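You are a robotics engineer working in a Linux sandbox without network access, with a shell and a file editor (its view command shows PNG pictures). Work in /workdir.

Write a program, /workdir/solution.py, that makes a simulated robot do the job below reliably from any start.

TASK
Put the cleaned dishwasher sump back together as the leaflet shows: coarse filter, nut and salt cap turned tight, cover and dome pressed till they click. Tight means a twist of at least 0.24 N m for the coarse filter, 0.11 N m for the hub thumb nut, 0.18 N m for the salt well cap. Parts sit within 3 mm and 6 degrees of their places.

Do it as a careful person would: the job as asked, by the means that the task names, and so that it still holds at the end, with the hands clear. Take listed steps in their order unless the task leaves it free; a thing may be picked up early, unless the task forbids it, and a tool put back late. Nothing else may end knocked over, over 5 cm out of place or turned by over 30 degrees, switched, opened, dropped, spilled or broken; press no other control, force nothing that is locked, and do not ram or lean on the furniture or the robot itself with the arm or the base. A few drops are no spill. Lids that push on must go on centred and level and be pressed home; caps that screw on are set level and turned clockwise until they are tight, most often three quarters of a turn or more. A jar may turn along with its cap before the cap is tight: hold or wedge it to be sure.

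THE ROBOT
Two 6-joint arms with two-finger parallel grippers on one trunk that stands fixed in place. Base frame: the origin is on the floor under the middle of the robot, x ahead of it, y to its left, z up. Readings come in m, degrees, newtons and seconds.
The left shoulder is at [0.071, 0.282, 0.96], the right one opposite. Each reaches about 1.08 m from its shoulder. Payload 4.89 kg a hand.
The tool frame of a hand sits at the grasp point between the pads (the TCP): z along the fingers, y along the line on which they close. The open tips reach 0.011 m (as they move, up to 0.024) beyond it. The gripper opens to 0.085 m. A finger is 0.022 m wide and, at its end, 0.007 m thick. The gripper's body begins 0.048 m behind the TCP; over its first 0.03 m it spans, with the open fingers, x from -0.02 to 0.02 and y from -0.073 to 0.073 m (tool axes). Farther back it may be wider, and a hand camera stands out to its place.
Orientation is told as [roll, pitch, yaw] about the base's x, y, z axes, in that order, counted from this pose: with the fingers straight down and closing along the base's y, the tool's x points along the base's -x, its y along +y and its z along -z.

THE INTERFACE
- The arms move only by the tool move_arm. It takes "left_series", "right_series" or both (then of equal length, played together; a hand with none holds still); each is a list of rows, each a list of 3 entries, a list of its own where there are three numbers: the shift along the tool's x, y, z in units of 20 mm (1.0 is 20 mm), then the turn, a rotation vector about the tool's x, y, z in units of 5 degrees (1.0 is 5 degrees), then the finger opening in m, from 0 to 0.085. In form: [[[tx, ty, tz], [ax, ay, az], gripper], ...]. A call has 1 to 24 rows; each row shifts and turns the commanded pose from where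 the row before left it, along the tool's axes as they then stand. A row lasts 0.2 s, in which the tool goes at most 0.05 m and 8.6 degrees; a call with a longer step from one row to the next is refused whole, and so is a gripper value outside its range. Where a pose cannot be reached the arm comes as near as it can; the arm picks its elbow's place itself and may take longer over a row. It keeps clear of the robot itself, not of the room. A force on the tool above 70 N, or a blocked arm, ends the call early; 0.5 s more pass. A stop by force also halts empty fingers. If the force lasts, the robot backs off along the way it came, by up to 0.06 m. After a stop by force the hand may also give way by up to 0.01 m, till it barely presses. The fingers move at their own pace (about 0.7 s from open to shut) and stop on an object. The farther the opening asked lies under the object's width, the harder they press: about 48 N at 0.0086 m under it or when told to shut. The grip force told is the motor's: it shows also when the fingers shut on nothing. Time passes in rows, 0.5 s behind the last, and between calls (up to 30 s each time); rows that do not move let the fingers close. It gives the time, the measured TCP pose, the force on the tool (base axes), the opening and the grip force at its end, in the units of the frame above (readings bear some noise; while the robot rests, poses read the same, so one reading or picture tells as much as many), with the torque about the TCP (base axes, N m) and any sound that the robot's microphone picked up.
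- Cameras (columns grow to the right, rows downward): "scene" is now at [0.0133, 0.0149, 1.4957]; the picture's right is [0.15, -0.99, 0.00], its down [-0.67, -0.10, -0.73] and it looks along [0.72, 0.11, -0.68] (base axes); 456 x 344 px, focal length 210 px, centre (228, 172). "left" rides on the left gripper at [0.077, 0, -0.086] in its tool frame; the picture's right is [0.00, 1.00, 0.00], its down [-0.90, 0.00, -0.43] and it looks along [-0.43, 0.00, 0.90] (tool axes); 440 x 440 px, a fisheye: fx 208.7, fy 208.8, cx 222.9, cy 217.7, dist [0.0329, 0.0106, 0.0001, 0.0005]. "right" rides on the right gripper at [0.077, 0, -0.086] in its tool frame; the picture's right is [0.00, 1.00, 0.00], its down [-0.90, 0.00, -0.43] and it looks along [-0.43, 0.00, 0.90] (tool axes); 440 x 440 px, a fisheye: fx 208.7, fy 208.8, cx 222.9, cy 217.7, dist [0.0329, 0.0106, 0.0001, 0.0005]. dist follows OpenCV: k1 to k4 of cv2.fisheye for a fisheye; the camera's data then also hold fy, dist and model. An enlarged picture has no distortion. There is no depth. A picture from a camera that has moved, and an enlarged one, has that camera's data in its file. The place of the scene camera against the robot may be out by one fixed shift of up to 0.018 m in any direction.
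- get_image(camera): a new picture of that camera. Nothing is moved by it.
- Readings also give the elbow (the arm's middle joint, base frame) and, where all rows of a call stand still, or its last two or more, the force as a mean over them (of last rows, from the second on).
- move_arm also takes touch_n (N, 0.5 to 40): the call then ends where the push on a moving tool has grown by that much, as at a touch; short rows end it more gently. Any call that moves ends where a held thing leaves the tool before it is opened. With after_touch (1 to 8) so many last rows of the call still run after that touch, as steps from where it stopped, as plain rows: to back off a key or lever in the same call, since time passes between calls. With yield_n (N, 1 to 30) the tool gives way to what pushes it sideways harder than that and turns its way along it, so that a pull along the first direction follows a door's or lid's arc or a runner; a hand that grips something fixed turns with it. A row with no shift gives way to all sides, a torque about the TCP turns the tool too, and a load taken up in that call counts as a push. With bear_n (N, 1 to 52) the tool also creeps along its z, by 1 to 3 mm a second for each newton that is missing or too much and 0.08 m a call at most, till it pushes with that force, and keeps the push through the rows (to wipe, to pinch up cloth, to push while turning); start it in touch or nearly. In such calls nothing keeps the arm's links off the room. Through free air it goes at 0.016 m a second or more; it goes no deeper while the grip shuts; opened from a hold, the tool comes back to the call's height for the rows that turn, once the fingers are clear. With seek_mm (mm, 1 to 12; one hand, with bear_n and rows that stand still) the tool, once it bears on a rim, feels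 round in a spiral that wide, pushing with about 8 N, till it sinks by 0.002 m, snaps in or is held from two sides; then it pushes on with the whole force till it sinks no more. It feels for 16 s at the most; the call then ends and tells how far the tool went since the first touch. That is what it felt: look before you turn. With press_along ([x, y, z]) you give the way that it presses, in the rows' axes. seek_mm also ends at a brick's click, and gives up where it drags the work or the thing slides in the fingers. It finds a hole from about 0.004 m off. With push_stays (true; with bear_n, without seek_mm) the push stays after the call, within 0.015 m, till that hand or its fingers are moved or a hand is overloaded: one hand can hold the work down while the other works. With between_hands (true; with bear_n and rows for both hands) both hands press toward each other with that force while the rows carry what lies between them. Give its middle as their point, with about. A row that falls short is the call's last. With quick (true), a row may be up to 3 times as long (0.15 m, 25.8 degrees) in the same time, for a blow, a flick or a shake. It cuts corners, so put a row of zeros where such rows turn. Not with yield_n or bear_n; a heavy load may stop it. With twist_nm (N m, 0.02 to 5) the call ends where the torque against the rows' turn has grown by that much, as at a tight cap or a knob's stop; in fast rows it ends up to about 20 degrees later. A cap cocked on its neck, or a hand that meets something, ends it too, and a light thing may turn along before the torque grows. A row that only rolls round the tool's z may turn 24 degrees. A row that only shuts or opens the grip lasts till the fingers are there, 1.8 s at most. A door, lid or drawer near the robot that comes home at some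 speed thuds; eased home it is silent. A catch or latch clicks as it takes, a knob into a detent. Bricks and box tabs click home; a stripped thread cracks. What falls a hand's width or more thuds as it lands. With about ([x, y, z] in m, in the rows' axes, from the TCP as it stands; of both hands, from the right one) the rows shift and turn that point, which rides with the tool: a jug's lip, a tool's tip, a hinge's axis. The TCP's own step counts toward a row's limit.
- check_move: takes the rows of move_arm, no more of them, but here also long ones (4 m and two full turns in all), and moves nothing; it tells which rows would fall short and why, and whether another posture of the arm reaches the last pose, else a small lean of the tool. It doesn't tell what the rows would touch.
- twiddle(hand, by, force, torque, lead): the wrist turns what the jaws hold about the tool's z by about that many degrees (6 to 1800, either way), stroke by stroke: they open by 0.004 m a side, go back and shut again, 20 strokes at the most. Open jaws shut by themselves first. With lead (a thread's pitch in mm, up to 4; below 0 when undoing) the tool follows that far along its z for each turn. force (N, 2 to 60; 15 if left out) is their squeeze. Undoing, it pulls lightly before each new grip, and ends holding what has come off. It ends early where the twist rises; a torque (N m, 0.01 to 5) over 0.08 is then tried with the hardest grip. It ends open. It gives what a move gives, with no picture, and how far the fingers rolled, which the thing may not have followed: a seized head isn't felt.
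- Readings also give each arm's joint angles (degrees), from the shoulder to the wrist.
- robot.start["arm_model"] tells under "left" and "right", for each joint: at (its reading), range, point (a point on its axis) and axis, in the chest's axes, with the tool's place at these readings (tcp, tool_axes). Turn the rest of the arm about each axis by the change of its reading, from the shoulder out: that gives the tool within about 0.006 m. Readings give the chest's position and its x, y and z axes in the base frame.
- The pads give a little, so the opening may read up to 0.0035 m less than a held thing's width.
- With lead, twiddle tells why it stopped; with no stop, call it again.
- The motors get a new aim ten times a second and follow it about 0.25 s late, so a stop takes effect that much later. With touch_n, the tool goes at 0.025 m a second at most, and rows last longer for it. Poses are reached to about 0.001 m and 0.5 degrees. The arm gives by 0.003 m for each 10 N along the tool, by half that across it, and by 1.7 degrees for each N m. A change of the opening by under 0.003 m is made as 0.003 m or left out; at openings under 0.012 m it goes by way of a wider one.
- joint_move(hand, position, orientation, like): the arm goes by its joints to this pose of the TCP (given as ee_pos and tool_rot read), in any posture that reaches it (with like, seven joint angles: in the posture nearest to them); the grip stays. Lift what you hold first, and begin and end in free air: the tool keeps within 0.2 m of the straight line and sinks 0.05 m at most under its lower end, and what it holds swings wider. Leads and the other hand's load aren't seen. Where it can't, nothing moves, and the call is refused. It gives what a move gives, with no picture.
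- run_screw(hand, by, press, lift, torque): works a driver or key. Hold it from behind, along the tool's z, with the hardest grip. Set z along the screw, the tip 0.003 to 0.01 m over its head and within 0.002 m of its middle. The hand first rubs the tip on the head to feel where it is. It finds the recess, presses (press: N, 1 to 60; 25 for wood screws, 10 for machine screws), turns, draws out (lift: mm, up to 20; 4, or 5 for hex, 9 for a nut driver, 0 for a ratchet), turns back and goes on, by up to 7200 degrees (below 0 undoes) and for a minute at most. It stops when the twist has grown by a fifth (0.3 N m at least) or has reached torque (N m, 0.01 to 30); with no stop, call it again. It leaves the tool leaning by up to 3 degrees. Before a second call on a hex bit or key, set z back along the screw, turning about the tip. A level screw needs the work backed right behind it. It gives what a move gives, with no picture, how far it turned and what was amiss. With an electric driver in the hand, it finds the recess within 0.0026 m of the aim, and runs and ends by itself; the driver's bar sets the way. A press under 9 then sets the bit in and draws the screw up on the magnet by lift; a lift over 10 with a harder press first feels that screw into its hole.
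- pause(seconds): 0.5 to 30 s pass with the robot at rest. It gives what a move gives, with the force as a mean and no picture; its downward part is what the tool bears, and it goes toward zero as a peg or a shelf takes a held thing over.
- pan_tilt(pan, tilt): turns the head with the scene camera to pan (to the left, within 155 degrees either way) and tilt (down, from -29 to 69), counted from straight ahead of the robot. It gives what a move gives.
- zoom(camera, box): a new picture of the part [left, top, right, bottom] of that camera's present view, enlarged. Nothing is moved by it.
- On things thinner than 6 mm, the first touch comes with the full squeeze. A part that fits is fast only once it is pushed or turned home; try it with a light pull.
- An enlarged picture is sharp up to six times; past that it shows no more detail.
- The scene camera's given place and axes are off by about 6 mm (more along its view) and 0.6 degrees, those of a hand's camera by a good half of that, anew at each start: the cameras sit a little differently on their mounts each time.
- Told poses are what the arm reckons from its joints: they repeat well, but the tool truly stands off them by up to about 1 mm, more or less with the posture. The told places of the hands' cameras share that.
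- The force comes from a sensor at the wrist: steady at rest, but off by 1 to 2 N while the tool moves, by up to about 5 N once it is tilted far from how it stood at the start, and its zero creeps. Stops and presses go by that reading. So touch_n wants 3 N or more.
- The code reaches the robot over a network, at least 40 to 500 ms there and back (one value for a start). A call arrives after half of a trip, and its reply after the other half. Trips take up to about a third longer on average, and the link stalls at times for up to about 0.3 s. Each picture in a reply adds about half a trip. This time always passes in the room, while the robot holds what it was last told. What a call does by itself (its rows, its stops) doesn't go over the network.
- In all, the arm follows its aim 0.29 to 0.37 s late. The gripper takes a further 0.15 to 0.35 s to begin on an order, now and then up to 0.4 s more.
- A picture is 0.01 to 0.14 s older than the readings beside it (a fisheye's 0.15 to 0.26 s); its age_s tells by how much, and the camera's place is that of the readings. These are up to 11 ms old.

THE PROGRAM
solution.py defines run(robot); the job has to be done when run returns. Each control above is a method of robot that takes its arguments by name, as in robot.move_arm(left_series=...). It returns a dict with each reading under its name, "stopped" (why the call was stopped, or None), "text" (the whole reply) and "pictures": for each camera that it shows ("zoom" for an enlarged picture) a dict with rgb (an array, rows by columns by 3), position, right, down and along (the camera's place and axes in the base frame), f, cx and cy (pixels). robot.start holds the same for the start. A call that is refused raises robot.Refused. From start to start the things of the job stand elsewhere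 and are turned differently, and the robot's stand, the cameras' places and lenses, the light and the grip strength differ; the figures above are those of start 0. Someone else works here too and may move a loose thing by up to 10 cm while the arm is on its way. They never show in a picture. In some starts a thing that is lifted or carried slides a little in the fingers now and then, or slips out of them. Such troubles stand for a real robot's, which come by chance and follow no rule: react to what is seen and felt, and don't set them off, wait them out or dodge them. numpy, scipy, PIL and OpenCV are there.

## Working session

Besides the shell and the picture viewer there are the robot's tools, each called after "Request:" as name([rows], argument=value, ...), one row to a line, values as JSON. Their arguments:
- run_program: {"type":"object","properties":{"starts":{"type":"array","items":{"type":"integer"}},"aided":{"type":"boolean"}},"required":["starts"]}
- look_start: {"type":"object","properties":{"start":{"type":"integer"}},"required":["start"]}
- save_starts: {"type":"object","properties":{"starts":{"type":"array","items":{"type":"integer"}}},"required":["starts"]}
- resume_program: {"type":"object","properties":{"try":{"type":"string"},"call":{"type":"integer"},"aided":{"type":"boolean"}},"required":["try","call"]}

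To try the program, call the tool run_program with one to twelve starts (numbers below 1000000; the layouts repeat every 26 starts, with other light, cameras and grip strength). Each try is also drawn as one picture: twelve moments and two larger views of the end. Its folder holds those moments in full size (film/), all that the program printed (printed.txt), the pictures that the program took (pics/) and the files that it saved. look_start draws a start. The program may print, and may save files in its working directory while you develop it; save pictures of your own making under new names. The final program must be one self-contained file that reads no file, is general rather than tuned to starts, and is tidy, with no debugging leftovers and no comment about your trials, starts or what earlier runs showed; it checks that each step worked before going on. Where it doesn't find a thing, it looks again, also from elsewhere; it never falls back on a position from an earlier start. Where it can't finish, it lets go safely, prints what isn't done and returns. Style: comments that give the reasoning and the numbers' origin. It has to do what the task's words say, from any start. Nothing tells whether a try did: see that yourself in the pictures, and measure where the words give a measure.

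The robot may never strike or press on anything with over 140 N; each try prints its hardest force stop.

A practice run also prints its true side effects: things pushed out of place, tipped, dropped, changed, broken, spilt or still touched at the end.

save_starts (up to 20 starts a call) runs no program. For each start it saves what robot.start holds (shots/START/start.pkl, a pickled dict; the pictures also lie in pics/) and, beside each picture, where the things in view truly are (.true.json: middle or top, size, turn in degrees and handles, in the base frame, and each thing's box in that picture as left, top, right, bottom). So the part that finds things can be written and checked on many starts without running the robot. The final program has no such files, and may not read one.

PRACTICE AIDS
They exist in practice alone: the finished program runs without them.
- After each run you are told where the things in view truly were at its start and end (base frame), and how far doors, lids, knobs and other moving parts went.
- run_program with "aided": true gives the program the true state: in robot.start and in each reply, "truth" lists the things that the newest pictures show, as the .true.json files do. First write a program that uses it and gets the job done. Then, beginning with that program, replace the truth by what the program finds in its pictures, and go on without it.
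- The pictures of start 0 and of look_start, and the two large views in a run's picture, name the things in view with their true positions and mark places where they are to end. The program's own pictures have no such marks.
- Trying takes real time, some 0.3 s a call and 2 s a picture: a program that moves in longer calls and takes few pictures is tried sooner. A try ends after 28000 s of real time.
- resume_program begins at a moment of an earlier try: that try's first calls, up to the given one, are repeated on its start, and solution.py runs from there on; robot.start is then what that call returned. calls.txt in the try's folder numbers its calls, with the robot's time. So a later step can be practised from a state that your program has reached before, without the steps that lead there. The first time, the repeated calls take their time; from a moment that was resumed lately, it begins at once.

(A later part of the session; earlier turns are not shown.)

```bash
cd /workdir && for s in 3 1; do echo "## $s"; grep -v "found " runs/028_start$s/trace.txt | tail -n +4 | cut -c1-260; done
```

```text
## 3
[49 113s v22 c57] ===== salt seal
[53 149s v24 c59] inspect salt seal True [ 853.73 -370.89  749.34] yaw 1.9 tilt 0.2  truth-err [-1.26 -1.9   0.34] ttilt 0  [0.82, 0.82, 0.83, 0.82]
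[53 149s v24 c61] carry right 3.3 pitch 0 w6 c2.1 tipz 1.5 seat
[59 168s v26 c61]   seat right [ 0.21  0.54 -0.04] 0.69 truth [847.  30. 812.] -90.0
[68 184s v27 c61]   picked, corrected by [1.35 0.77 0.64] gap 0.0067 43.3 [0.77]
[71 189s v28 c62]   in hand [-0.34 -1.46  0.89] [0.64 0.05 0.14]  truth-err [ 0.19 -1.04  2.18] ttilt 2 [0.8, 0.73, 0.82, 0.63, 0.78, 0.66]
[75 195s v28 c62]   lowered, short 16.4 F [ 0.1 -0.7  0.3]
[82 207s v30 c65] inspect salt seal True [786.99 -66.03 821.09] yaw 157.0 tilt 5.2  truth-err [ 1.64 -1.08 -2.92] ttilt 2 beside 1.9 above 11.8 deg 5.2 [0.44, 0.46, 0.46, 0.48, 0.48, 0.46, 0.52, 0.49, 0.62, 0.64, 0.56, 0.57, 0.57, 0.53]
[86 218s v30 c66]   lowered, short 11.9 F [-0.2 -0.5 -0.1]
[88 222s v30 c66] pressed True
[92 229s v32 c68] inspect salt seal True [785.67 -66.9  809.6 ] yaw -93.8 tilt 0.1  truth-err [-0.34 -1.91  0.6 ] ttilt 0 beside 0.8 above 0.3 deg 0.1 [0.78, 0.76, 0.76, 0.75]
[92 229s v32 c68] ===== bearing ring
[96 237s v34 c70] inspect bearing ring True [ 655.26 -130.72  749.29] yaw 0.9 tilt 0.0  truth-err [ 0.26 -1.72  0.34] ttilt 0  [0.86, 0.86, 0.86, 0.86]
[96 237s v34 c71] carry left 3.2 pitch 8 w32 c2.0 tipz 3.1 seat
[101 252s v36 c72]   seat left [-0.34 -1.2  -0.08] 0.75 truth [847.  30. 812.] -90.0
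[110 271s v37 c72]   picked, corrected by [-0.73 -0.43 -0.07] gap 0.0319 17.0 [0.87]
[113 275s v38 c73]   in hand [-0.37 -0.12  0.31] [ 0.03 -0.14  0.13]  truth-err [ 0.28 -2.05 -0.18] ttilt 1 [0.85, 0.85, 0.84, 0.84, 0.85, 0.84]
[117 285s v38 c73]   lowered, short -0.0 F [-0.4  0.9  0.9]
[124 296s v40 c75] inspect bearing ring True [879.07  27.21 839.81] yaw -30.5 tilt 1.2  truth-err [ 0.14 -2.74  0.86] ttilt 0 beside 0.5 above 0.4 deg 1.2 [0.85, 0.85]
[124 296s v40 c75] ===== spray arm
[128 304s v42 c78] inspect spray arm True [654.24  59.8  749.79] yaw 90.3 tilt 0.0  truth-err [-0.76 -2.2   0.29] ttilt 0  [0.33, 0.32, 0.74, 0.71, 0.74, 0.71, 0.74, 0.71, 0.74, 0.71, 0.74, 0.71, 0.73, 0.71]
[128 304s v42 c79] carry left 1.2 pitch 8 w40 c0.9 tipz 5.3 seat
[132 314s v44 c80]   seat left [ 0.01 -0.09  0.13] 0.78 truth [847.  30. 812.] -90.0
[142 334s v45 c80]   picked, corrected by [ 1.   -0.83  0.09] gap 0.0397 17.0 [0.69]
[144 335s v46 c81]   in hand [-3.01 -0.35  2.63] [ 0.02 -2.29 -9.28]  truth-err [ 2.07 -4.55 -1.86] ttilt 0 [0.4, 0.41, 0.64, 0.64, 0.64, 0.63]
[147 341s v47 c82]   in hand [-2.93 -0.06  2.59] [ 0.01 -2.37 -9.43]  truth-err [ 1.1  -5.54 -1.55] ttilt 2 [0.61, 0.61, 0.62, 0.61, 0.61, 0.55]
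[151 347s v47 c82]   lowered, short 19.5 F [ 1.7 -3.3 -1.3]
[153 354s v47 c82]   lowered, short -2.2 F [0.  0.5 0.9]
[160 366s v49 c83] inspect spray arm True [879.77  27.49 847.88] yaw -86.4 tilt 1.3  truth-err [-1.15 -2.66  0.38] ttilt 0 beside 0.2 above 0.4 deg 3.4 [0.75, 0.74]
[160 366s v49 c83] ===== hub thumb nut
[164 374s v51 c85] inspect hub thumb nut True [ 678.89 -241.79  749.39] yaw 0.9 tilt 0.0  truth-err [-1.11 -1.79  0.39] ttilt 0  [0.83, 0.83, 0.83, 0.83]
[164 374s v51 c88] carry left 0.9 pitch 8 w32 c0.9 tipz 7.3 seat
[168 384s v53 c88]   seat left [-0.32  0.29  0.01] 0.78 truth [847.  30. 812.] -90.0
[177 403s v54 c88]   picked, corrected by [ 0.35 -0.28  0.12] gap 0.0315 21.0 [0.78]
[180 408s v55 c89]   in hand [-0.2  -0.3   0.83] [-0.08 -0.46  0.32]  truth-err [-0.16 -2.7   0.32] ttilt 0 [0.75, 0.77, 0.74, 0.58, 0.76, 0.57]
[184 414s v55 c89]   lowered, short 14.9 F [-0.5  0.9  1.2]
[191 425s v57 c92] inspect hub thumb nut True [879.63  27.27 876.99] yaw -15.0 tilt 0.0  truth-err [-0.37 -2.73  0.99] ttilt 0 beside 0.5 above 13.7 deg 0.0 [0.78, 0.76, 0.78, 0.77]
[191 425s v57 c92] stroke left pitch 16 w32 c1.1 tipz 8.0 (np.float64(135.0), 135.0)
[339 807s v57 c93] screwed True
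[343 813s v59 c95] inspect hub thumb nut True [879.34  26.7  864.07] yaw -89.9 tilt 0.5  truth-err [ 0.32 -2.23  0.07] ttilt 0 beside 0.9 above 0.8 deg 0.5 [0.74, 0.74, 0.73, 0.37, 0.28, 0.35, 0.27, 0.35, 0.35, 0.43]
[343 813s v59 c95] ALL DONE
## 1
[54 126s v24 c60] ===== salt seal
[58 161s v26 c62] inspect salt seal True [ 898.75 -352.14  750.61] yaw -2.0 tilt 0.2  truth-err [-1.26 -2.13  1.61] ttilt 0  [0.78, 0.78, 0.77, 0.77]
[58 161s v26 c63] carry right 3.9 pitch 0 w6 c3.0 tipz 2.8 seat
[64 179s v28 c63]   seat right [ 0.69  0.47 -0.03] 0.76 truth [847.  30. 812.] -90.0
[72 192s v29 c64] TROUBLE the salt seal is not in the fingers
[76 201s v30 c64]   pan [836.6   29.28 750.69] yaw -90.2 tilt 0.0 [0.48, 0.48, 0.46] truth [847.  30. 812.] -90.0
[82 212s v33 c67]    cands salt seal False 0.13 3s [([949.0, -399.0, 746.0], 0, 0.21), ([859.0, -399.0, 745.0], 0, 0.2), ([844.0, -398.0, 746.0], 0, 0.16)] ([0.898, -0.384, 0.75], 13)
[82 212s v33 c68]    cands salt seal True 0.13 1s [([899.0, -384.0, 751.0], 14, 0.76), ([899.0, -384.0, 751.0], 14, 0.76), ([899.0, -384.0, 751.0], 14, 0.75)] ([0.898, -0.384, 0.75], 13)
[86 222s v35 c70] inspect salt seal True [ 898.55 -383.13  747.9 ] yaw -17.0 tilt 13.9  truth-err [ 0.57 -0.09  1.78] ttilt 13  [0.81, 0.81]
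[86 222s v35 c71] carry right 3.6 pitch 0 w6 c3.0 tipz 2.8 seat
[90 232s v37 c72]   seat right [0.02 0.02 0.03] 0.78 truth [847.  30. 812.] -90.0
[99 249s v38 c72] TROUBLE the salt seal has slipped out of the fingers
[103 255s v39 c72]   pan [836.62  29.3  750.69] yaw -90.2 tilt 0.0 [0.42, 0.38, 0.39] truth [847.  30. 812.] -90.0
[109 267s v42 c75]    cands salt seal False 0.13 2s [([900.0, -367.0, 755.0], 0, 0.74), ([901.0, -367.0, 746.0], 3, 0.63), ([901.0, -367.0, 745.0], 2, 0.63)] ([0.9, -0.367, 0.753], 0)
[113 276s v44 c77] inspect salt seal True [ 900.31 -367.15  750.14] yaw -2.3 tilt 0.1  truth-err [ 0.3  -0.14  1.14] ttilt 0  [0.78, 0.78, 0.78, 0.78]
[113 276s v44 c78] carry right 3.1 pitch 0 w6 c2.1 tipz 1.5 seat
[117 285s v46 c79]   seat right [-0.06 -0.01 -0.07] 0.78 truth [847.  30. 812.] -90.0
[126 302s v47 c79]   picked, corrected by [ 0.4  -0.1  -0.05] gap 0.0069 41.8 [0.82]
[127 304s v47 c79] TROUBLE the right arm did not get through (stopped in row 10 (right hand): the held thing left the tool; the commanded pose is now the measured one)
[130 309s v48 c79]   pan [836.56  29.28 750.69] yaw -90.3 tilt 0.0 [0.52, 0.53, 0.53] truth [847.  30. 812.] -90.0
[136 319s v51 c83]    cands salt seal False 0.13 3s [([818.0, -110.0, 815.0], 0, 0.69), ([789.0, 49.0, 773.0], 3, 0.51), ([788.0, -65.0, 815.0], 0, 0.49)] ([0.817, -0.109, 0.818], 11)
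[140 328s v53 c85] inspect salt seal True [ 817.69 -110.4   815.71] yaw 8.6 tilt 11.6  truth-err [ 0.67 -0.6   1.63] ttilt 11 beside 54.3 above 4.9 deg 11.6 [0.81, 0.53, 0.6, 0.52]
[140 328s v53 c87] carry right 3.4 pitch 0 w6 c3.0 tipz 2.8 seat
[144 338s v55 c87]   seat right [-0.02 -0.19  0.02] 0.78 truth [847.  30. 812.] -90.0
[153 353s v56 c87]   picked, corrected by [0.35 0.27 0.05] gap 0.0069 41.4 [0.8]
[156 356s v57 c88]   in hand [-0.85 -0.53 -0.44] [-0.24  0.35  0.52]  truth-err [1.34 0.18 1.14] ttilt 1 [0.81, 0.82, 0.81, 0.82, 0.81, 0.7]
[160 363s v57 c88]   lowered, short 16.2 F [ 0.9 -0.2  0.3]
[163 367s v57 c88] TROUBLE the salt seal does not stay in its seat
[163 367s v57 c88] ===== bearing ring
[167 374s v59 c90] inspect bearing ring True [ 748.96 -195.64  750.22] yaw -4.6 tilt 0.0  truth-err [ 0.96 -0.64  1.27] ttilt 0  [0.84, 0.83, 0.83, 0.83]
[167 374s v59 c92] carry left 3.4 pitch 8 w32 c2.0 tipz 3.1 seat
[172 389s v61 c93]   seat left [-1.3  -0.82 -0.01] 0.7 truth [847.  30. 812.] -90.0
[181 407s v62 c93]   picked, corrected by [-1.26  0.05  0.12] gap 0.0315 20.4 [0.87]
[184 411s v63 c94]   in hand [-0.61  0.15 -0.71] [ 0.08 -0.3   0.08]  truth-err [ 1.2  -0.2   1.89] ttilt 1 [0.85, 0.85, 0.86, 0.85, 0.85, 0.84]
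[188 421s v63 c94]   lowered, short -0.0 F [0.5 0.4 0.8]
[195 433s v65 c96] inspect bearing ring True [880.12  28.58 841.14] yaw 14.2 tilt 2.2  truth-err [ 0.99 -0.49  2.19] ttilt 0 beside 0.4 above 0.4 deg 2.2 [0.74, 0.74, 0.75, 0.74, 0.16, 0.13]
[195 433s v65 c96] ===== spray arm
[199 441s v67 c99] inspect spray arm True [670.53  29.25 751.25] yaw 89.3 tilt 0.1  truth-err [ 0.53 -0.77  1.75] ttilt 0  [0.36, 0.37, 0.75, 0.72, 0.72, 0.71, 0.68, 0.7, 0.72, 0.72, 0.36, 0.39, 0.37, 0.39]
[199 441s v67 c100] carry left 2.1 pitch 16 w40 c1.6 tipz 9.3 seat
[203 450s v69 c100]   seat left [ 0.28 -0.04  0.03] 0.7 truth [847.  30. 812.] -90.0
[213 471s v70 c100]   picked, corrected by [1.25 0.58 0.14] gap 0.0399 20.7 [0.67]
[215 472s v71 c101]   in hand [ 1.66  0.4  -0.75] [-1.49 -0.8  -3.67]  truth-err [0.66 1.73 3.12] ttilt 0 [0.32, 0.33, 0.66, 0.64, 0.64, 0.64]
[218 477s v72 c102]   in hand [ 2.06  0.56 -1.04] [-1.98 -0.59 -3.62]  truth-err [0.66 0.57 4.5 ] ttilt 1 [0.7, 0.7, 0.67, 0.65, 0.66, 0.67]
[222 483s v72 c102]   lowered, short 26.4 F [-1.3  0.4 -1.7]
[224 493s v72 c102]   lowered, short 1.8 F [-1.2  0.1 -0.1]
[231 504s v74 c105] inspect spray arm True [882.99  28.81 850.1 ] yaw 91.5 tilt 6.7  truth-err [ 1.11 -0.2   2.54] ttilt 0 beside 1.7 above 1.2 deg 6.7 [0.34, 0.34, 0.23, 0.23, 0.72, 0.65, 0.38, 0.38, 0.35, 0.21, 0.28, 0.28, 0.27, 0.2]
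[231 504s v74 c106] carry left 1.2 pitch 8 w40 c0.9 tipz 5.3 seat
[235 512s v76 c106]   seat left [-0.05  1.08 -0.08] 0.7 truth [847.  30. 812.] -90.0
[243 524s v77 c106] TROUBLE the spray arm does not come free
[247 531s v78 c107]   pan [835.47  29.31 750.69] yaw -90.3 tilt 0.0 [0.54, 0.55, 0.56] truth [847.  30. 812.] -90.0
[251 536s v80 c110] inspect spray arm True [880.07  28.44 849.33] yaw 102.0 tilt 0.7  truth-err [ 0.99 -0.52  1.83] ttilt 0 beside 0.8 above 0.4 deg 12.3 [0.38, 0.41, 0.48, 0.45, 0.34, 0.35, 0.25, 0.23, 0.7, 0.68, 0.73, 0.36, 0.24, 0.27]
[251 536s v80 c110] carry left 1.1 pitch 8 w40 c0.9 tipz 5.3 seat
[255 545s v82 c110]   seat left [ 0.07 -0.04 -0.2 ] 0.72 truth [847.  30. 812.] -90.0
[264 560s v83 c111]   picked, corrected by [ 0.89 -0.06  0.19] gap 0.0396 20.8 [0.7]
[266 561s v84 c111]   in hand [-2.06  0.27  1.84] [-0.11 -2.59 -8.26]  truth-err [ 1.85 -1.94  0.87] ttilt 1 [0.32, 0.33, 0.62, 0.62, 0.61, 0.62]
[269 565s v85 c112]   in hand [-2.4   0.48  1.7 ] [-0.13 -2.2  -8.35]  truth-err [ 2.41 -2.08  1.15] ttilt 3 [0.65, 0.66, 0.67, 0.65, 0.67, 0.65]
[273 572s v85 c112]   lowered, short 17.5 F [ 0.4 -0.7 -1.3]
[275 577s v85 c112]   lowered, short -0.5 F [-0.3  0.3  0.5]
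[282 588s v87 c115] inspect spray arm True [882.12  28.97 850.22] yaw -86.8 tilt 6.4  truth-err [ 1.28 -0.05  2.67] ttilt 0 beside 0.7 above 1.3 deg 6.4 [0.28, 0.26, 0.29, 0.32, 0.4, 0.41, 0.41, 0.31, 0.24, 0.29, 0.28, 0.26, 0.29, 0.27]
[282 588s v87 c116] carry left 1.2 pitch 8 w40 c0.9 tipz 5.3 seat
[286 596s v89 c116]   seat left [ 0.06 -0.01  0.2 ] 0.68 truth [847.  30. 812.] -90.0
[295 609s v90 c116]   picked, corrected by [0.25 0.33 0.07] gap 0.0399 20.1 [0.67]
[297 610s v91 c117]   in hand [ 2.15 -0.12 -2.11] [ 1.78  3.22 -9.78]  truth-err [-0.15  1.25  4.66] ttilt 1 [0.38, 0.43, 0.61, 0.58, 0.64, 0.59]
[300 614s v92 c118]   in hand [ 2.09  0.09 -1.85] [ 2.07  3.27 -9.84]  truth-err [0.92 0.95 4.14] ttilt 2 [0.69, 0.69, 0.64, 0.64, 0.69, 0.57]
[304 621s v92 c118]   lowered, short 15.6 F [-0.6  1.1 -1.7]
[306 631s v92 c118]   lowered, short 1.9 F [-0.2  0.6 -0.1]
[309 636s v92 c118] TROUBLE the spray arm does not stay in its seat
[309 636s v92 c118] ===== hub thumb nut
[313 643s v94 c120] inspect hub thumb nut True [ 832.46 -173.14  750.41] yaw -92.8 tilt 0.0  truth-err [ 0.46 -1.14  1.41] ttilt 0  [0.74, 0.75, 0.74, 0.76, 0.73, 0.76, 0.74, 0.76, 0.74, 0.73, 0.73, 0.77, 0.74, 0.49]
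[313 643s v94 c121] carry right 1.8 pitch 16 w32 c1.1 tipz 8.0 seat
[319 664s v96 c121]   seat right [ 0.15  0.03 -0.04] 0.71 truth [847.  30. 812.] -90.0
[329 685s v97 c122]   picked, corrected by [0.4  0.6  0.04] gap 0.0312 19.6 [0.79]
[332 691s v98 c123]   in hand [-0.72 -0.31  0.22] [-0.    0.06 -0.04]  truth-err [ 0.13 -0.89  1.45] ttilt 0 [0.68, 0.68, 0.68, 0.68, 0.68, 0.68]
[336 698s v98 c123]   lowered, short 12.8 F [1.6 0.1 1. ]
[343 709s v100 c125] inspect hub thumb nut True [881.21  29.46 876.9 ] yaw 14.6 tilt 1.0  truth-err [ 1.11 -0.67  0.9 ] ttilt 0 beside 0.4 above 12.2 deg 1.0 [0.77, 0.69, 0.78, 0.69]
[343 709s v100 c125] stroke left pitch 16 w32 c1.1 tipz 8.0 (np.float64(135.0), 135.0)
[496 1095s v100 c126] screwed True
[500 1102s v102 c129] inspect hub thumb nut True [881.27  28.82 865.32] yaw -9.0 tilt 3.0  truth-err [ 1.02 -0.78  1.31] ttilt 0 beside 0.3 above 0.6 deg 3.0 [0.71, 0.7, 0.71, 0.72, 0.36, 0.39, 0.32, 0.54]
[500 1102s v102 c129] ALL DONE
```

```bash
cd /workdir && for s in 4 10; do echo "## $s"; grep "probe" runs/028_start$s/trace.txt | cut -c1-300; done; echo; sed -n '/^6[5-9] \|^7[0-3] \|^9[5-9] \|^12[2-8] \|^14[9] \|^15[0-7] /p' runs/028_start1/moves.txt | cut -c1-420 | sed 's/ j \[[^]]*\]//'
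```

```text
## 4
[59 171s v25 c60] probe 0.0565 0.0572 0.1 {'name': 'salt seal', 'centre': [0.976, -0.096, 0.753], 'size': [0.058, 0.058, 0.008], 'yaw': 58.0, 'tilt': 0, 'foot_top_z': [0.749, 0.757]}
[62 174s v26 c60] probe 0.053 0.0537 0.3 {'name': 'salt seal', 'centre': [0.976, -0.096, 0.753], 'size': [0.058, 0.058, 0.008], 'yaw': 58.0, 'tilt': 0, 'foot_top_z': [0.749, 0.757]}
[65 177s v27 c60] probe 0.049 0.05 1.3 {'name': 'salt seal', 'centre': [0.976, -0.096, 0.753], 'size': [0.058, 0.058, 0.008], 'yaw': 58.0, 'tilt': 0, 'foot_top_z': [0.749, 0.757]}
[68 181s v28 c60] probe 0.044 0.0448 1.2 {'name': 'salt seal', 'centre': [0.976, -0.096, 0.753], 'size': [0.058, 0.058, 0.008], 'yaw': 58.0, 'tilt': 0, 'foot_top_z': [0.749, 0.757]}
## 10
[63 190s v25 c62] probe 0.0565 0.0576 0.1 {'name': 'salt seal', 'centre': [0.827, -0.124, 0.753], 'size': [0.058, 0.058, 0.008], 'yaw': 164.0, 'tilt': 0, 'foot_top_z': [0.749, 0.757]}
[66 194s v26 c62] probe 0.053 0.054 1.1 {'name': 'salt seal', 'centre': [0.827, -0.124, 0.753], 'size': [0.058, 0.058, 0.008], 'yaw': 164.0, 'tilt': 0, 'foot_top_z': [0.749, 0.757]}
[69 198s v27 c62] probe 0.049 0.0491 1.0 {'name': 'salt seal', 'centre': [0.827, -0.124, 0.753], 'size': [0.058, 0.058, 0.008], 'yaw': 164.0, 'tilt': 0, 'foot_top_z': [0.749, 0.757]}
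[72 202s v28 c62] probe 0.044 0.0448 0.5 {'name': 'salt seal', 'centre': [0.827, -0.124, 0.753], 'size': [0.058, 0.058, 0.008], 'yaw': 163.0, 'tilt': 0, 'foot_top_z': [0.749, 0.757]}

65 move_arm right 12 {} pos [0.8981, -0.3773, 0.8613] rot [0.0, -0.1, -1.8] F [0.6, 0.0, 0.1] M [-0.02, 0.09, 0.01] gap 0.0159 0.0  right joints allow a turn about the tool's z of: [180.0, -170.0]
66 move_arm right 12 {'touch_n': 4} pos [0.8984, -0.3775, 0.8027] rot [0.0, -0.1, -1.8] F [1.2, 0.3, 0.6] M [-0.07, 0.18, 0.02] gap 0.0159 0.1  right joints allow a turn about the tool's z of: [180.0, -170.0]
67 move_arm right 2 {} pos [0.8984, -0.3775, 0.8027] rot [0.0, -0.1, -1.8] F [1.1, 0.1, 0.6] M [-0.04, 0.16, 0.01] gap 0.0159 0.0  right joints allow a turn about the tool's z of: [180.0, -170.0]
69 move_arm right 3 {'touch_n': 4} pos [0.8998, -0.3762, 0.7897] rot [0.0, -0.1, -1.8] F [0.7, -0.4, 0.4] M [0.06, 0.09, 0.0] gap 0.0159 0.0  right joints allow a turn about the tool's z of: [180.0, -170.0]
70 move_arm right 4 {'touch_n': 4} pos [0.899, -0.3766, 0.7788] rot [0.0, -0.1, -1.8] F [0.6, -0.2, 0.7] M [0.01, 0.09, 0.01] gap 0.0159 0.1  right joints allow a turn about the tool's z of: [180.0, -170.0]
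71 move_arm right 5 {} pos [0.8992, -0.3769, 0.7795] rot [0.0, -0.1, -1.8] F [0.4, -0.8, 3.4] M [0.05, 0.1, 0.04] gap 0.0057 40.3  right joints allow a turn about the tool's z of: [180.0, -170.0]
72 move_arm right 3 {'touch_n': 7} pos [0.9005, -0.3771, 0.7862] rot [0.0, -0.1, -1.8] F [1.1, 0.3, -0.1] M [-0.05, 0.18, -0.01] gap 0.0 32.6 stopped in row 3 (right hand): the held thing left the tool; the commanded pose is now the measured one right joints allow a turn about the tool's z of: [180.0, -170.0] | stopped in row 3 (right hand): the held thing left the tool; t
73 move_arm right 5 {} pos [0.9004, -0.3772, 0.786] rot [0.0, -0.1, -1.8] F [1.3, 0.3, 0.0] M [-0.06, 0.2, 0.0] gap 0.0099 0.0  right joints allow a turn about the tool's z of: [180.0, -170.0]
95 move_arm right 3 {'touch_n': 4} pos [0.9, -0.3645, 0.7929] rot [13.7, 0.8, -1.9] F [1.1, 0.7, 1.5] M [-0.16, 0.14, 0.01] gap 0.0159 0.0  right joints allow a turn about the tool's z of: [180.0, -160.0]
96 move_arm right 5 {'touch_n': 4} pos [0.9, -0.3646, 0.7805] rot [13.7, 0.8, -1.9] F [1.2, 0.2, 1.9] M [-0.1, 0.15, 0.03] gap 0.0159 0.0  right joints allow a turn about the tool's z of: [180.0, -160.0]
97 move_arm right 5 {} pos [0.9, -0.3646, 0.7806] rot [13.7, 0.8, -1.9] F [1.0, 0.1, 2.1] M [-0.12, 0.15, 0.03] gap 0.0069 41.1  right joints allow a turn about the tool's z of: [180.0, -160.0]
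98 move_arm right 3 {'touch_n': 7} pos [0.8988, -0.3651, 0.7905] rot [13.7, 0.8, -1.9] F [0.7, 1.2, 1.1] M [-0.21, 0.09, 0.0] gap 0.0069 41.8  right joints allow a turn about the tool's z of: [180.0, -160.0]
99 move_arm right 8 {} pos [0.8994, -0.3649, 0.8452] rot [13.7, 0.8, -1.9] F [1.5, 0.9, 1.4] M [-0.19, 0.18, 0.03] gap 0.0 33.7 stopped in row 5 (right hand): the held thing left the tool; the commanded pose is now the measured one right joints allow a turn about the tool's z of: [180.0, -160.0] | stopped in row 5 (right hand): the held thing left the tool; the commanded p
122 move_arm right 3 {'touch_n': 4} pos [0.8999, -0.3932, 0.7887] rot [0.0, 0.0, -2.5] F [0.7, -0.1, 0.6] M [0.0, 0.1, 0.01] gap 0.0159 0.0  right joints allow a turn about the tool's z of: [180.0, -170.0]
123 move_arm right 5 {'touch_n': 4} pos [0.8997, -0.3933, 0.7769] rot [0.0, -0.1, -2.5] F [0.4, -0.4, 0.7] M [0.04, 0.05, 0.01] gap 0.0159 0.1  right joints allow a turn about the tool's z of: [180.0, -170.0]
124 move_arm right 5 {} pos [0.8998, -0.3932, 0.7769] rot [0.0, -0.1, -2.5] F [0.5, -0.3, 0.5] M [0.02, 0.06, 0.01] gap 0.0069 42.0  right joints allow a turn about the tool's z of: [180.0, -170.0]
125 move_arm right 3 {'touch_n': 7} pos [0.8998, -0.393, 0.7858] rot [0.0, -0.1, -2.5] F [0.8, 0.5, 0.6] M [-0.09, 0.1, -0.01] gap 0.0069 42.2  right joints allow a turn about the tool's z of: [180.0, -170.0]
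126 move_arm right 8 {} pos [0.8995, -0.3929, 0.8607] rot [-0.1, 0.3, -2.0] F [0.4, -0.3, 0.2] M [0.04, 0.05, 0.02] gap 0.0069 41.8  right joints allow a turn about the tool's z of: [180.0, -170.0]
127 move_arm right 13 {} pos [0.7934, -0.0901, 0.8811] rot [-0.6, -0.4, 14.7] F [1.0, -0.1, 0.5] M [0.02, 0.14, 0.0] gap 0.0 33.9 stopped in row 10 (right hand): the held thing left the tool; the commanded pose is now the measured one right joints allow a turn about the tool's z of: [170.0, -170.0] | stopped in row 10 (right hand): the held thing left the tool; the commande
128 move_arm right 5 {} pos [0.7934, -0.0899, 0.8806] rot [-0.5, -0.4, 14.8] F [1.0, -0.1, 0.3] M [0.04, 0.12, 0.0] gap 0.0099 0.0  right joints allow a turn about the tool's z of: [170.0, -170.0]
149 move_arm right 3 {'touch_n': 4} pos [0.8208, -0.1291, 0.8611] rot [-11.5, 1.4, 8.7] F [0.3, -1.4, -0.4] M [0.19, 0.05, 0.01] gap 0.0159 0.0  right joints allow a turn about the tool's z of: [160.0, -180.0]
150 move_arm right 5 {'touch_n': 4} pos [0.8219, -0.1302, 0.8475] rot [-11.5, 1.4, 8.7] F [1.1, -1.1, 0.1] M [0.16, 0.15, -0.01] gap 0.0159 0.1  right joints allow a turn about the tool's z of: [160.0, -180.0]
151 move_arm right 5 {} pos [0.8219, -0.1302, 0.8475] rot [-11.5, 1.4, 8.7] F [0.9, -1.2, 0.3] M [0.18, 0.12, -0.01] gap 0.0069 41.9  right joints allow a turn about the tool's z of: [160.0, -180.0]
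152 move_arm right 7 {'touch_n': 7} pos [0.8213, -0.1291, 0.8725] rot [-11.5, 1.3, 8.7] F [0.4, -1.2, -0.9] M [0.14, 0.07, 0.0] gap 0.0069 41.9  right joints allow a turn about the tool's z of: [160.0, -180.0]
153 move_arm right 2 {} pos [0.8224, -0.13, 0.8719] rot [-11.4, 1.9, 8.7] F [0.0, -1.1, -0.6] M [0.13, 0.0, 0.01] gap 0.0069 41.4  right joints allow a turn about the tool's z of: [160.0, -180.0]
154 move_arm right 7 {} pos [0.7926, -0.0905, 0.8831] rot [-0.1, -0.3, 14.3] F [1.2, -0.2, 0.7] M [0.03, 0.16, 0.0] gap 0.0069 42.0  right joints allow a turn about the tool's z of: [170.0, -170.0]
155 move_arm right 2 {} pos [0.7926, -0.0905, 0.883] rot [-0.1, -0.3, 14.3] F [1.3, -0.3, 0.7] M [0.02, 0.18, 0.01] gap 0.0069 41.8  right joints allow a turn about the tool's z of: [170.0, -170.0]
157 move_arm right 2 {} pos [0.7905, -0.0909, 0.8835] rot [-0.1, -0.3, 14.3] F [0.9, -0.6, 0.5] M [0.08, 0.13, 0.0] gap 0.0069 42.0  right joints allow a turn about the tool's z of: [170.0, -170.0]
```

```bash
cd /workdir && awk '$1>=191 && $1<=340' runs/028_start3/moves.txt | grep "twist_nm" | sed 's/ j \[[^]]*\]//' | cut -c1-330 | head -30; cat tools/sv.py | head -40
```

```text
198 move_arm left 24 {'twist_nm': 0.15, 'bear_n': 4} pos [0.8783, 0.0299, 0.9058] rot [-0.1, -16.1, -70.5] F [5.2, 2.5, 3.7] M [-0.05, -0.08, 0.07] gap 0.0313 16.9  left joints allow a turn about the tool's z of: [110.0, -230.0]
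199 move_arm left 5 {'twist_nm': 0.15, 'bear_n': 4} pos [0.8788, 0.03, 0.9057] rot [-0.1, -16.0, -90.0] F [4.9, 2.1, 4.4] M [-0.04, -0.09, 0.07] gap 0.0315 16.5  left joints allow a turn about the tool's z of: [90.0, -250.0]
207 move_arm left 24 {'twist_nm': 0.15, 'bear_n': 4} pos [0.8782, 0.0303, 0.9051] rot [0.2, -16.1, -74.9] F [1.3, 3.0, 4.9] M [-0.01, -0.05, 0.04] gap 0.0319 21.2  left joints allow a turn about the tool's z of: [110.0, -230.0]
208 move_arm left 4 {'twist_nm': 0.15, 'bear_n': 4} pos [0.8789, 0.0304, 0.9051] rot [0.0, -15.8, -89.9] F [0.5, 4.1, 4.2] M [0.02, -0.12, 0.03] gap 0.0319 21.1  left joints allow a turn about the tool's z of: [90.0, -250.0]
214 move_arm left 24 {'twist_nm': 0.15, 'bear_n': 4} pos [0.8779, 0.0302, 0.9051] rot [0.1, -16.0, -70.8] F [2.4, 2.5, 2.6] M [-0.05, 0.02, 0.05] gap 0.0315 16.9  left joints allow a turn about the tool's z of: [120.0, -230.0]
215 move_arm left 5 {'twist_nm': 0.15, 'bear_n': 4} pos [0.8791, 0.0304, 0.9052] rot [-0.2, -15.8, -89.8] F [1.6, 2.2, 3.7] M [0.0, -0.08, 0.08] gap 0.0315 16.7  left joints allow a turn about the tool's z of: [90.0, -250.0]
222 move_arm left 24 {'twist_nm': 0.15, 'bear_n': 4} pos [0.8781, 0.0301, 0.9044] rot [0.1, -16.1, -70.6] F [2.1, 1.9, 2.9] M [-0.03, 0.02, 0.1] gap 0.0319 21.5  left joints allow a turn about the tool's z of: [120.0, -230.0]
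223 move_arm left 5 {'twist_nm': 0.15, 'bear_n': 4} pos [0.8786, 0.0303, 0.9041] rot [0.0, -15.9, -89.7] F [2.0, 2.4, 3.9] M [-0.05, -0.12, 0.05] gap 0.0319 20.5  left joints allow a turn about the tool's z of: [90.0, -250.0]
230 move_arm left 24 {'twist_nm': 0.15, 'bear_n': 4} pos [0.8782, 0.0301, 0.9035] rot [0.3, -15.8, -70.8] F [-1.0, 3.0, 3.1] M [-0.04, 0.02, 0.1] gap 0.0315 16.8  left joints allow a turn about the tool's z of: [110.0, -230.0]
231 move_arm left 5 {'twist_nm': 0.15, 'bear_n': 4} pos [0.8785, 0.0301, 0.9034] rot [0.1, -16.1, -89.6] F [2.1, 2.0, 3.7] M [-0.03, -0.01, 0.07] gap 0.0315 16.4  left joints allow a turn about the tool's z of: [90.0, -250.0]
238 move_arm left 24 {'twist_nm': 0.15, 'bear_n': 4} pos [0.8784, 0.0307, 0.9029] rot [-0.2, -15.9, -74.7] F [-1.1, 2.7, 5.3] M [-0.03, 0.08, 0.06] gap 0.0319 21.0  left joints allow a turn about the tool's z of: [110.0, -230.0]
239 move_arm left 4 {'twist_nm': 0.15, 'bear_n': 4} pos [0.8789, 0.0308, 0.9028] rot [0.0, -16.0, -89.8] F [2.6, 4.0, 4.0] M [-0.02, 0.02, 0.08] gap 0.0319 20.8  left joints allow a turn about the tool's z of: [90.0, -250.0]
246 move_arm left 24 {'twist_nm': 0.15, 'bear_n': 4} pos [0.8785, 0.0301, 0.9023] rot [-0.2, -16.2, -74.9] F [-1.2, 3.7, 4.2] M [-0.03, 0.09, 0.07] gap 0.0313 16.9  left joints allow a turn about the tool's z of: [110.0, -230.0]
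247 move_arm left 4 {'twist_nm': 0.15, 'bear_n': 4} pos [0.8788, 0.03, 0.9023] rot [0.1, -15.6, -89.8] F [2.4, 2.2, 3.9] M [-0.02, -0.03, 0.09] gap 0.0315 16.7  left joints allow a turn about the tool's z of: [90.0, -250.0]
254 move_arm left 24 {'twist_nm': 0.15, 'bear_n': 4} pos [0.8779, 0.0304, 0.9004] rot [0.3, -16.0, -70.7] F [-1.9, 2.8, 3.5] M [-0.04, 0.16, 0.06] gap 0.0319 20.6  left joints allow a turn about the tool's z of: [110.0, -230.0]
255 move_arm left 5 {'twist_nm': 0.15, 'bear_n': 4} pos [0.8787, 0.0307, 0.9003] rot [0.3, -15.9, -89.8] F [0.7, 4.2, 1.5] M [0.02, 0.12, 0.06] gap 0.0319 21.1  left joints allow a turn about the tool's z of: [90.0, -250.0]
261 move_arm left 24 {'twist_nm': 0.15, 'bear_n': 4} pos [0.8783, 0.0303, 0.9009] rot [0.0, -16.0, -74.9] F [-0.3, 3.6, 2.9] M [-0.03, 0.08, 0.06] gap 0.0315 16.4  left joints allow a turn about the tool's z of: [110.0, -230.0]
262 move_arm left 4 {'twist_nm': 0.15, 'bear_n': 4} pos [0.8788, 0.0302, 0.9009] rot [0.2, -15.8, -89.7] F [1.7, 4.6, 3.0] M [0.06, -0.03, 0.07] gap 0.0315 16.5  left joints allow a turn about the tool's z of: [90.0, -250.0]
269 move_arm left 24 {'twist_nm': 0.15, 'bear_n': 4} pos [0.8783, 0.0295, 0.8998] rot [0.2, -16.1, -74.5] F [2.7, 2.2, 4.8] M [-0.02, 0.02, 0.06] gap 0.0319 20.4  left joints allow a turn about the tool's z of: [110.0, -230.0]
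270 move_arm left 4 {'twist_nm': 0.15, 'bear_n': 4} pos [0.8788, 0.0296, 0.8997] rot [0.0, -16.0, -89.8] F [1.4, 0.0, 4.5] M [0.0, -0.25, 0.08] gap 0.0319 20.9  left joints allow a turn about the tool's z of: [90.0, -250.0]
277 move_arm left 24 {'twist_nm': 0.15, 'bear_n': 4} pos [0.878, 0.0301, 0.8993] rot [-0.1, -16.2, -70.6] F [3.0, 0.1, 3.5] M [-0.05, -0.13, 0.08] gap 0.0313 17.2  left joints allow a turn about the tool's z of: [110.0, -230.0]
278 move_arm left 5 {'twist_nm': 0.15, 'bear_n': 4} pos [0.8786, 0.0302, 0.8993] rot [0.2, -15.8, -89.6] F [2.1, 2.2, 3.8] M [-0.03, 0.0, 0.1] gap 0.0313 16.7  left joints allow a turn about the tool's z of: [90.0, -250.0]
285 move_arm left 24 {'twist_nm': 0.15, 'bear_n': 4} pos [0.8782, 0.0304, 0.8988] rot [0.2, -15.9, -74.6] F [-0.6, 2.7, 4.2] M [0.0, 0.04, 0.07] gap 0.0319 21.4  left joints allow a turn about the tool's z of: [110.0, -230.0]
286 move_arm left 4 {'twist_nm': 0.15, 'bear_n': 4} pos [0.8786, 0.0302, 0.8988] rot [0.2, -15.7, -90.1] F [1.7, 4.2, 4.0] M [0.05, 0.04, 0.07] gap 0.0319 20.9  left joints allow a turn about the tool's z of: [90.0, -250.0]
293 move_arm left 24 {'twist_nm': 0.15, 'bear_n': 4} pos [0.8781, 0.0298, 0.8979] rot [0.0, -16.2, -70.1] F [3.0, 2.1, 3.9] M [-0.04, 0.06, 0.07] gap 0.0313 16.5  left joints allow a turn about the tool's z of: [120.0, -230.0]
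294 move_arm left 5 {'twist_nm': 0.15, 'bear_n': 4} pos [0.8788, 0.03, 0.8979] rot [-0.1, -15.7, -90.0] F [2.2, 0.2, 4.4] M [-0.03, -0.2, 0.1] gap 0.0313 16.9  left joints allow a turn about the tool's z of: [90.0, -250.0]
301 move_arm left 24 {'twist_nm': 0.15, 'bear_n': 4} pos [0.8781, 0.0301, 0.8973] rot [-0.1, -16.6, -74.5] F [2.6, 1.1, 4.6] M [-0.05, 0.0, 0.06] gap 0.0319 21.6  left joints allow a turn about the tool's z of: [110.0, -230.0]
302 move_arm left 4 {'twist_nm': 0.15, 'bear_n': 4} pos [0.8786, 0.0299, 0.8973] rot [0.0, -15.8, -89.9] F [2.6, 0.3, 4.3] M [-0.06, 0.04, 0.06] gap 0.0319 21.2  left joints allow a turn about the tool's z of: [90.0, -250.0]
309 move_arm left 24 {'twist_nm': 0.15, 'bear_n': 4} pos [0.8781, 0.0298, 0.8966] rot [-0.2, -16.3, -70.7] F [2.9, 0.1, 4.1] M [-0.02, -0.15, 0.08] gap 0.0313 16.8  left joints allow a turn about the tool's z of: [110.0, -230.0]
310 move_arm left 5 {'twist_nm': 0.15, 'bear_n': 4} pos [0.8786, 0.0298, 0.8966] rot [0.1, -15.9, -89.6] F [2.5, 0.0, 4.7] M [-0.05, -0.05, 0.09] gap 0.0313 16.9  left joints allow a turn about the tool's z of: [90.0, -250.0]
# show views: sv.py RUN part i j k ...   (draws the part where the program thought it was)
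exec(open('/workdir/tools/lib.py').read())
L,sc,V=prep(sys.argv[1]); T=[]
names=sys.argv[2].split(',')
idx=[int(a) for a in sys.argv[3:]]
for i in idx:
    v=V[i]; d=v.d; items=[]
    for p in sc.parts:
        if any(n in p.name for n in names if n):
            items.append((p, d['pose']@d['in_hand'] if d['held']==p.name else d['parts'][p.name][0]))
    if 'pan' in names: items.append((sc.pan,d['pan']))
    T.append(draw(v,items,(360 if len(idx)>4 else 500)/max(v.rgb.shape[:2]),f"{i} {d['tag']}"))
mont(T,3 if len(idx)>4 else 2)
```

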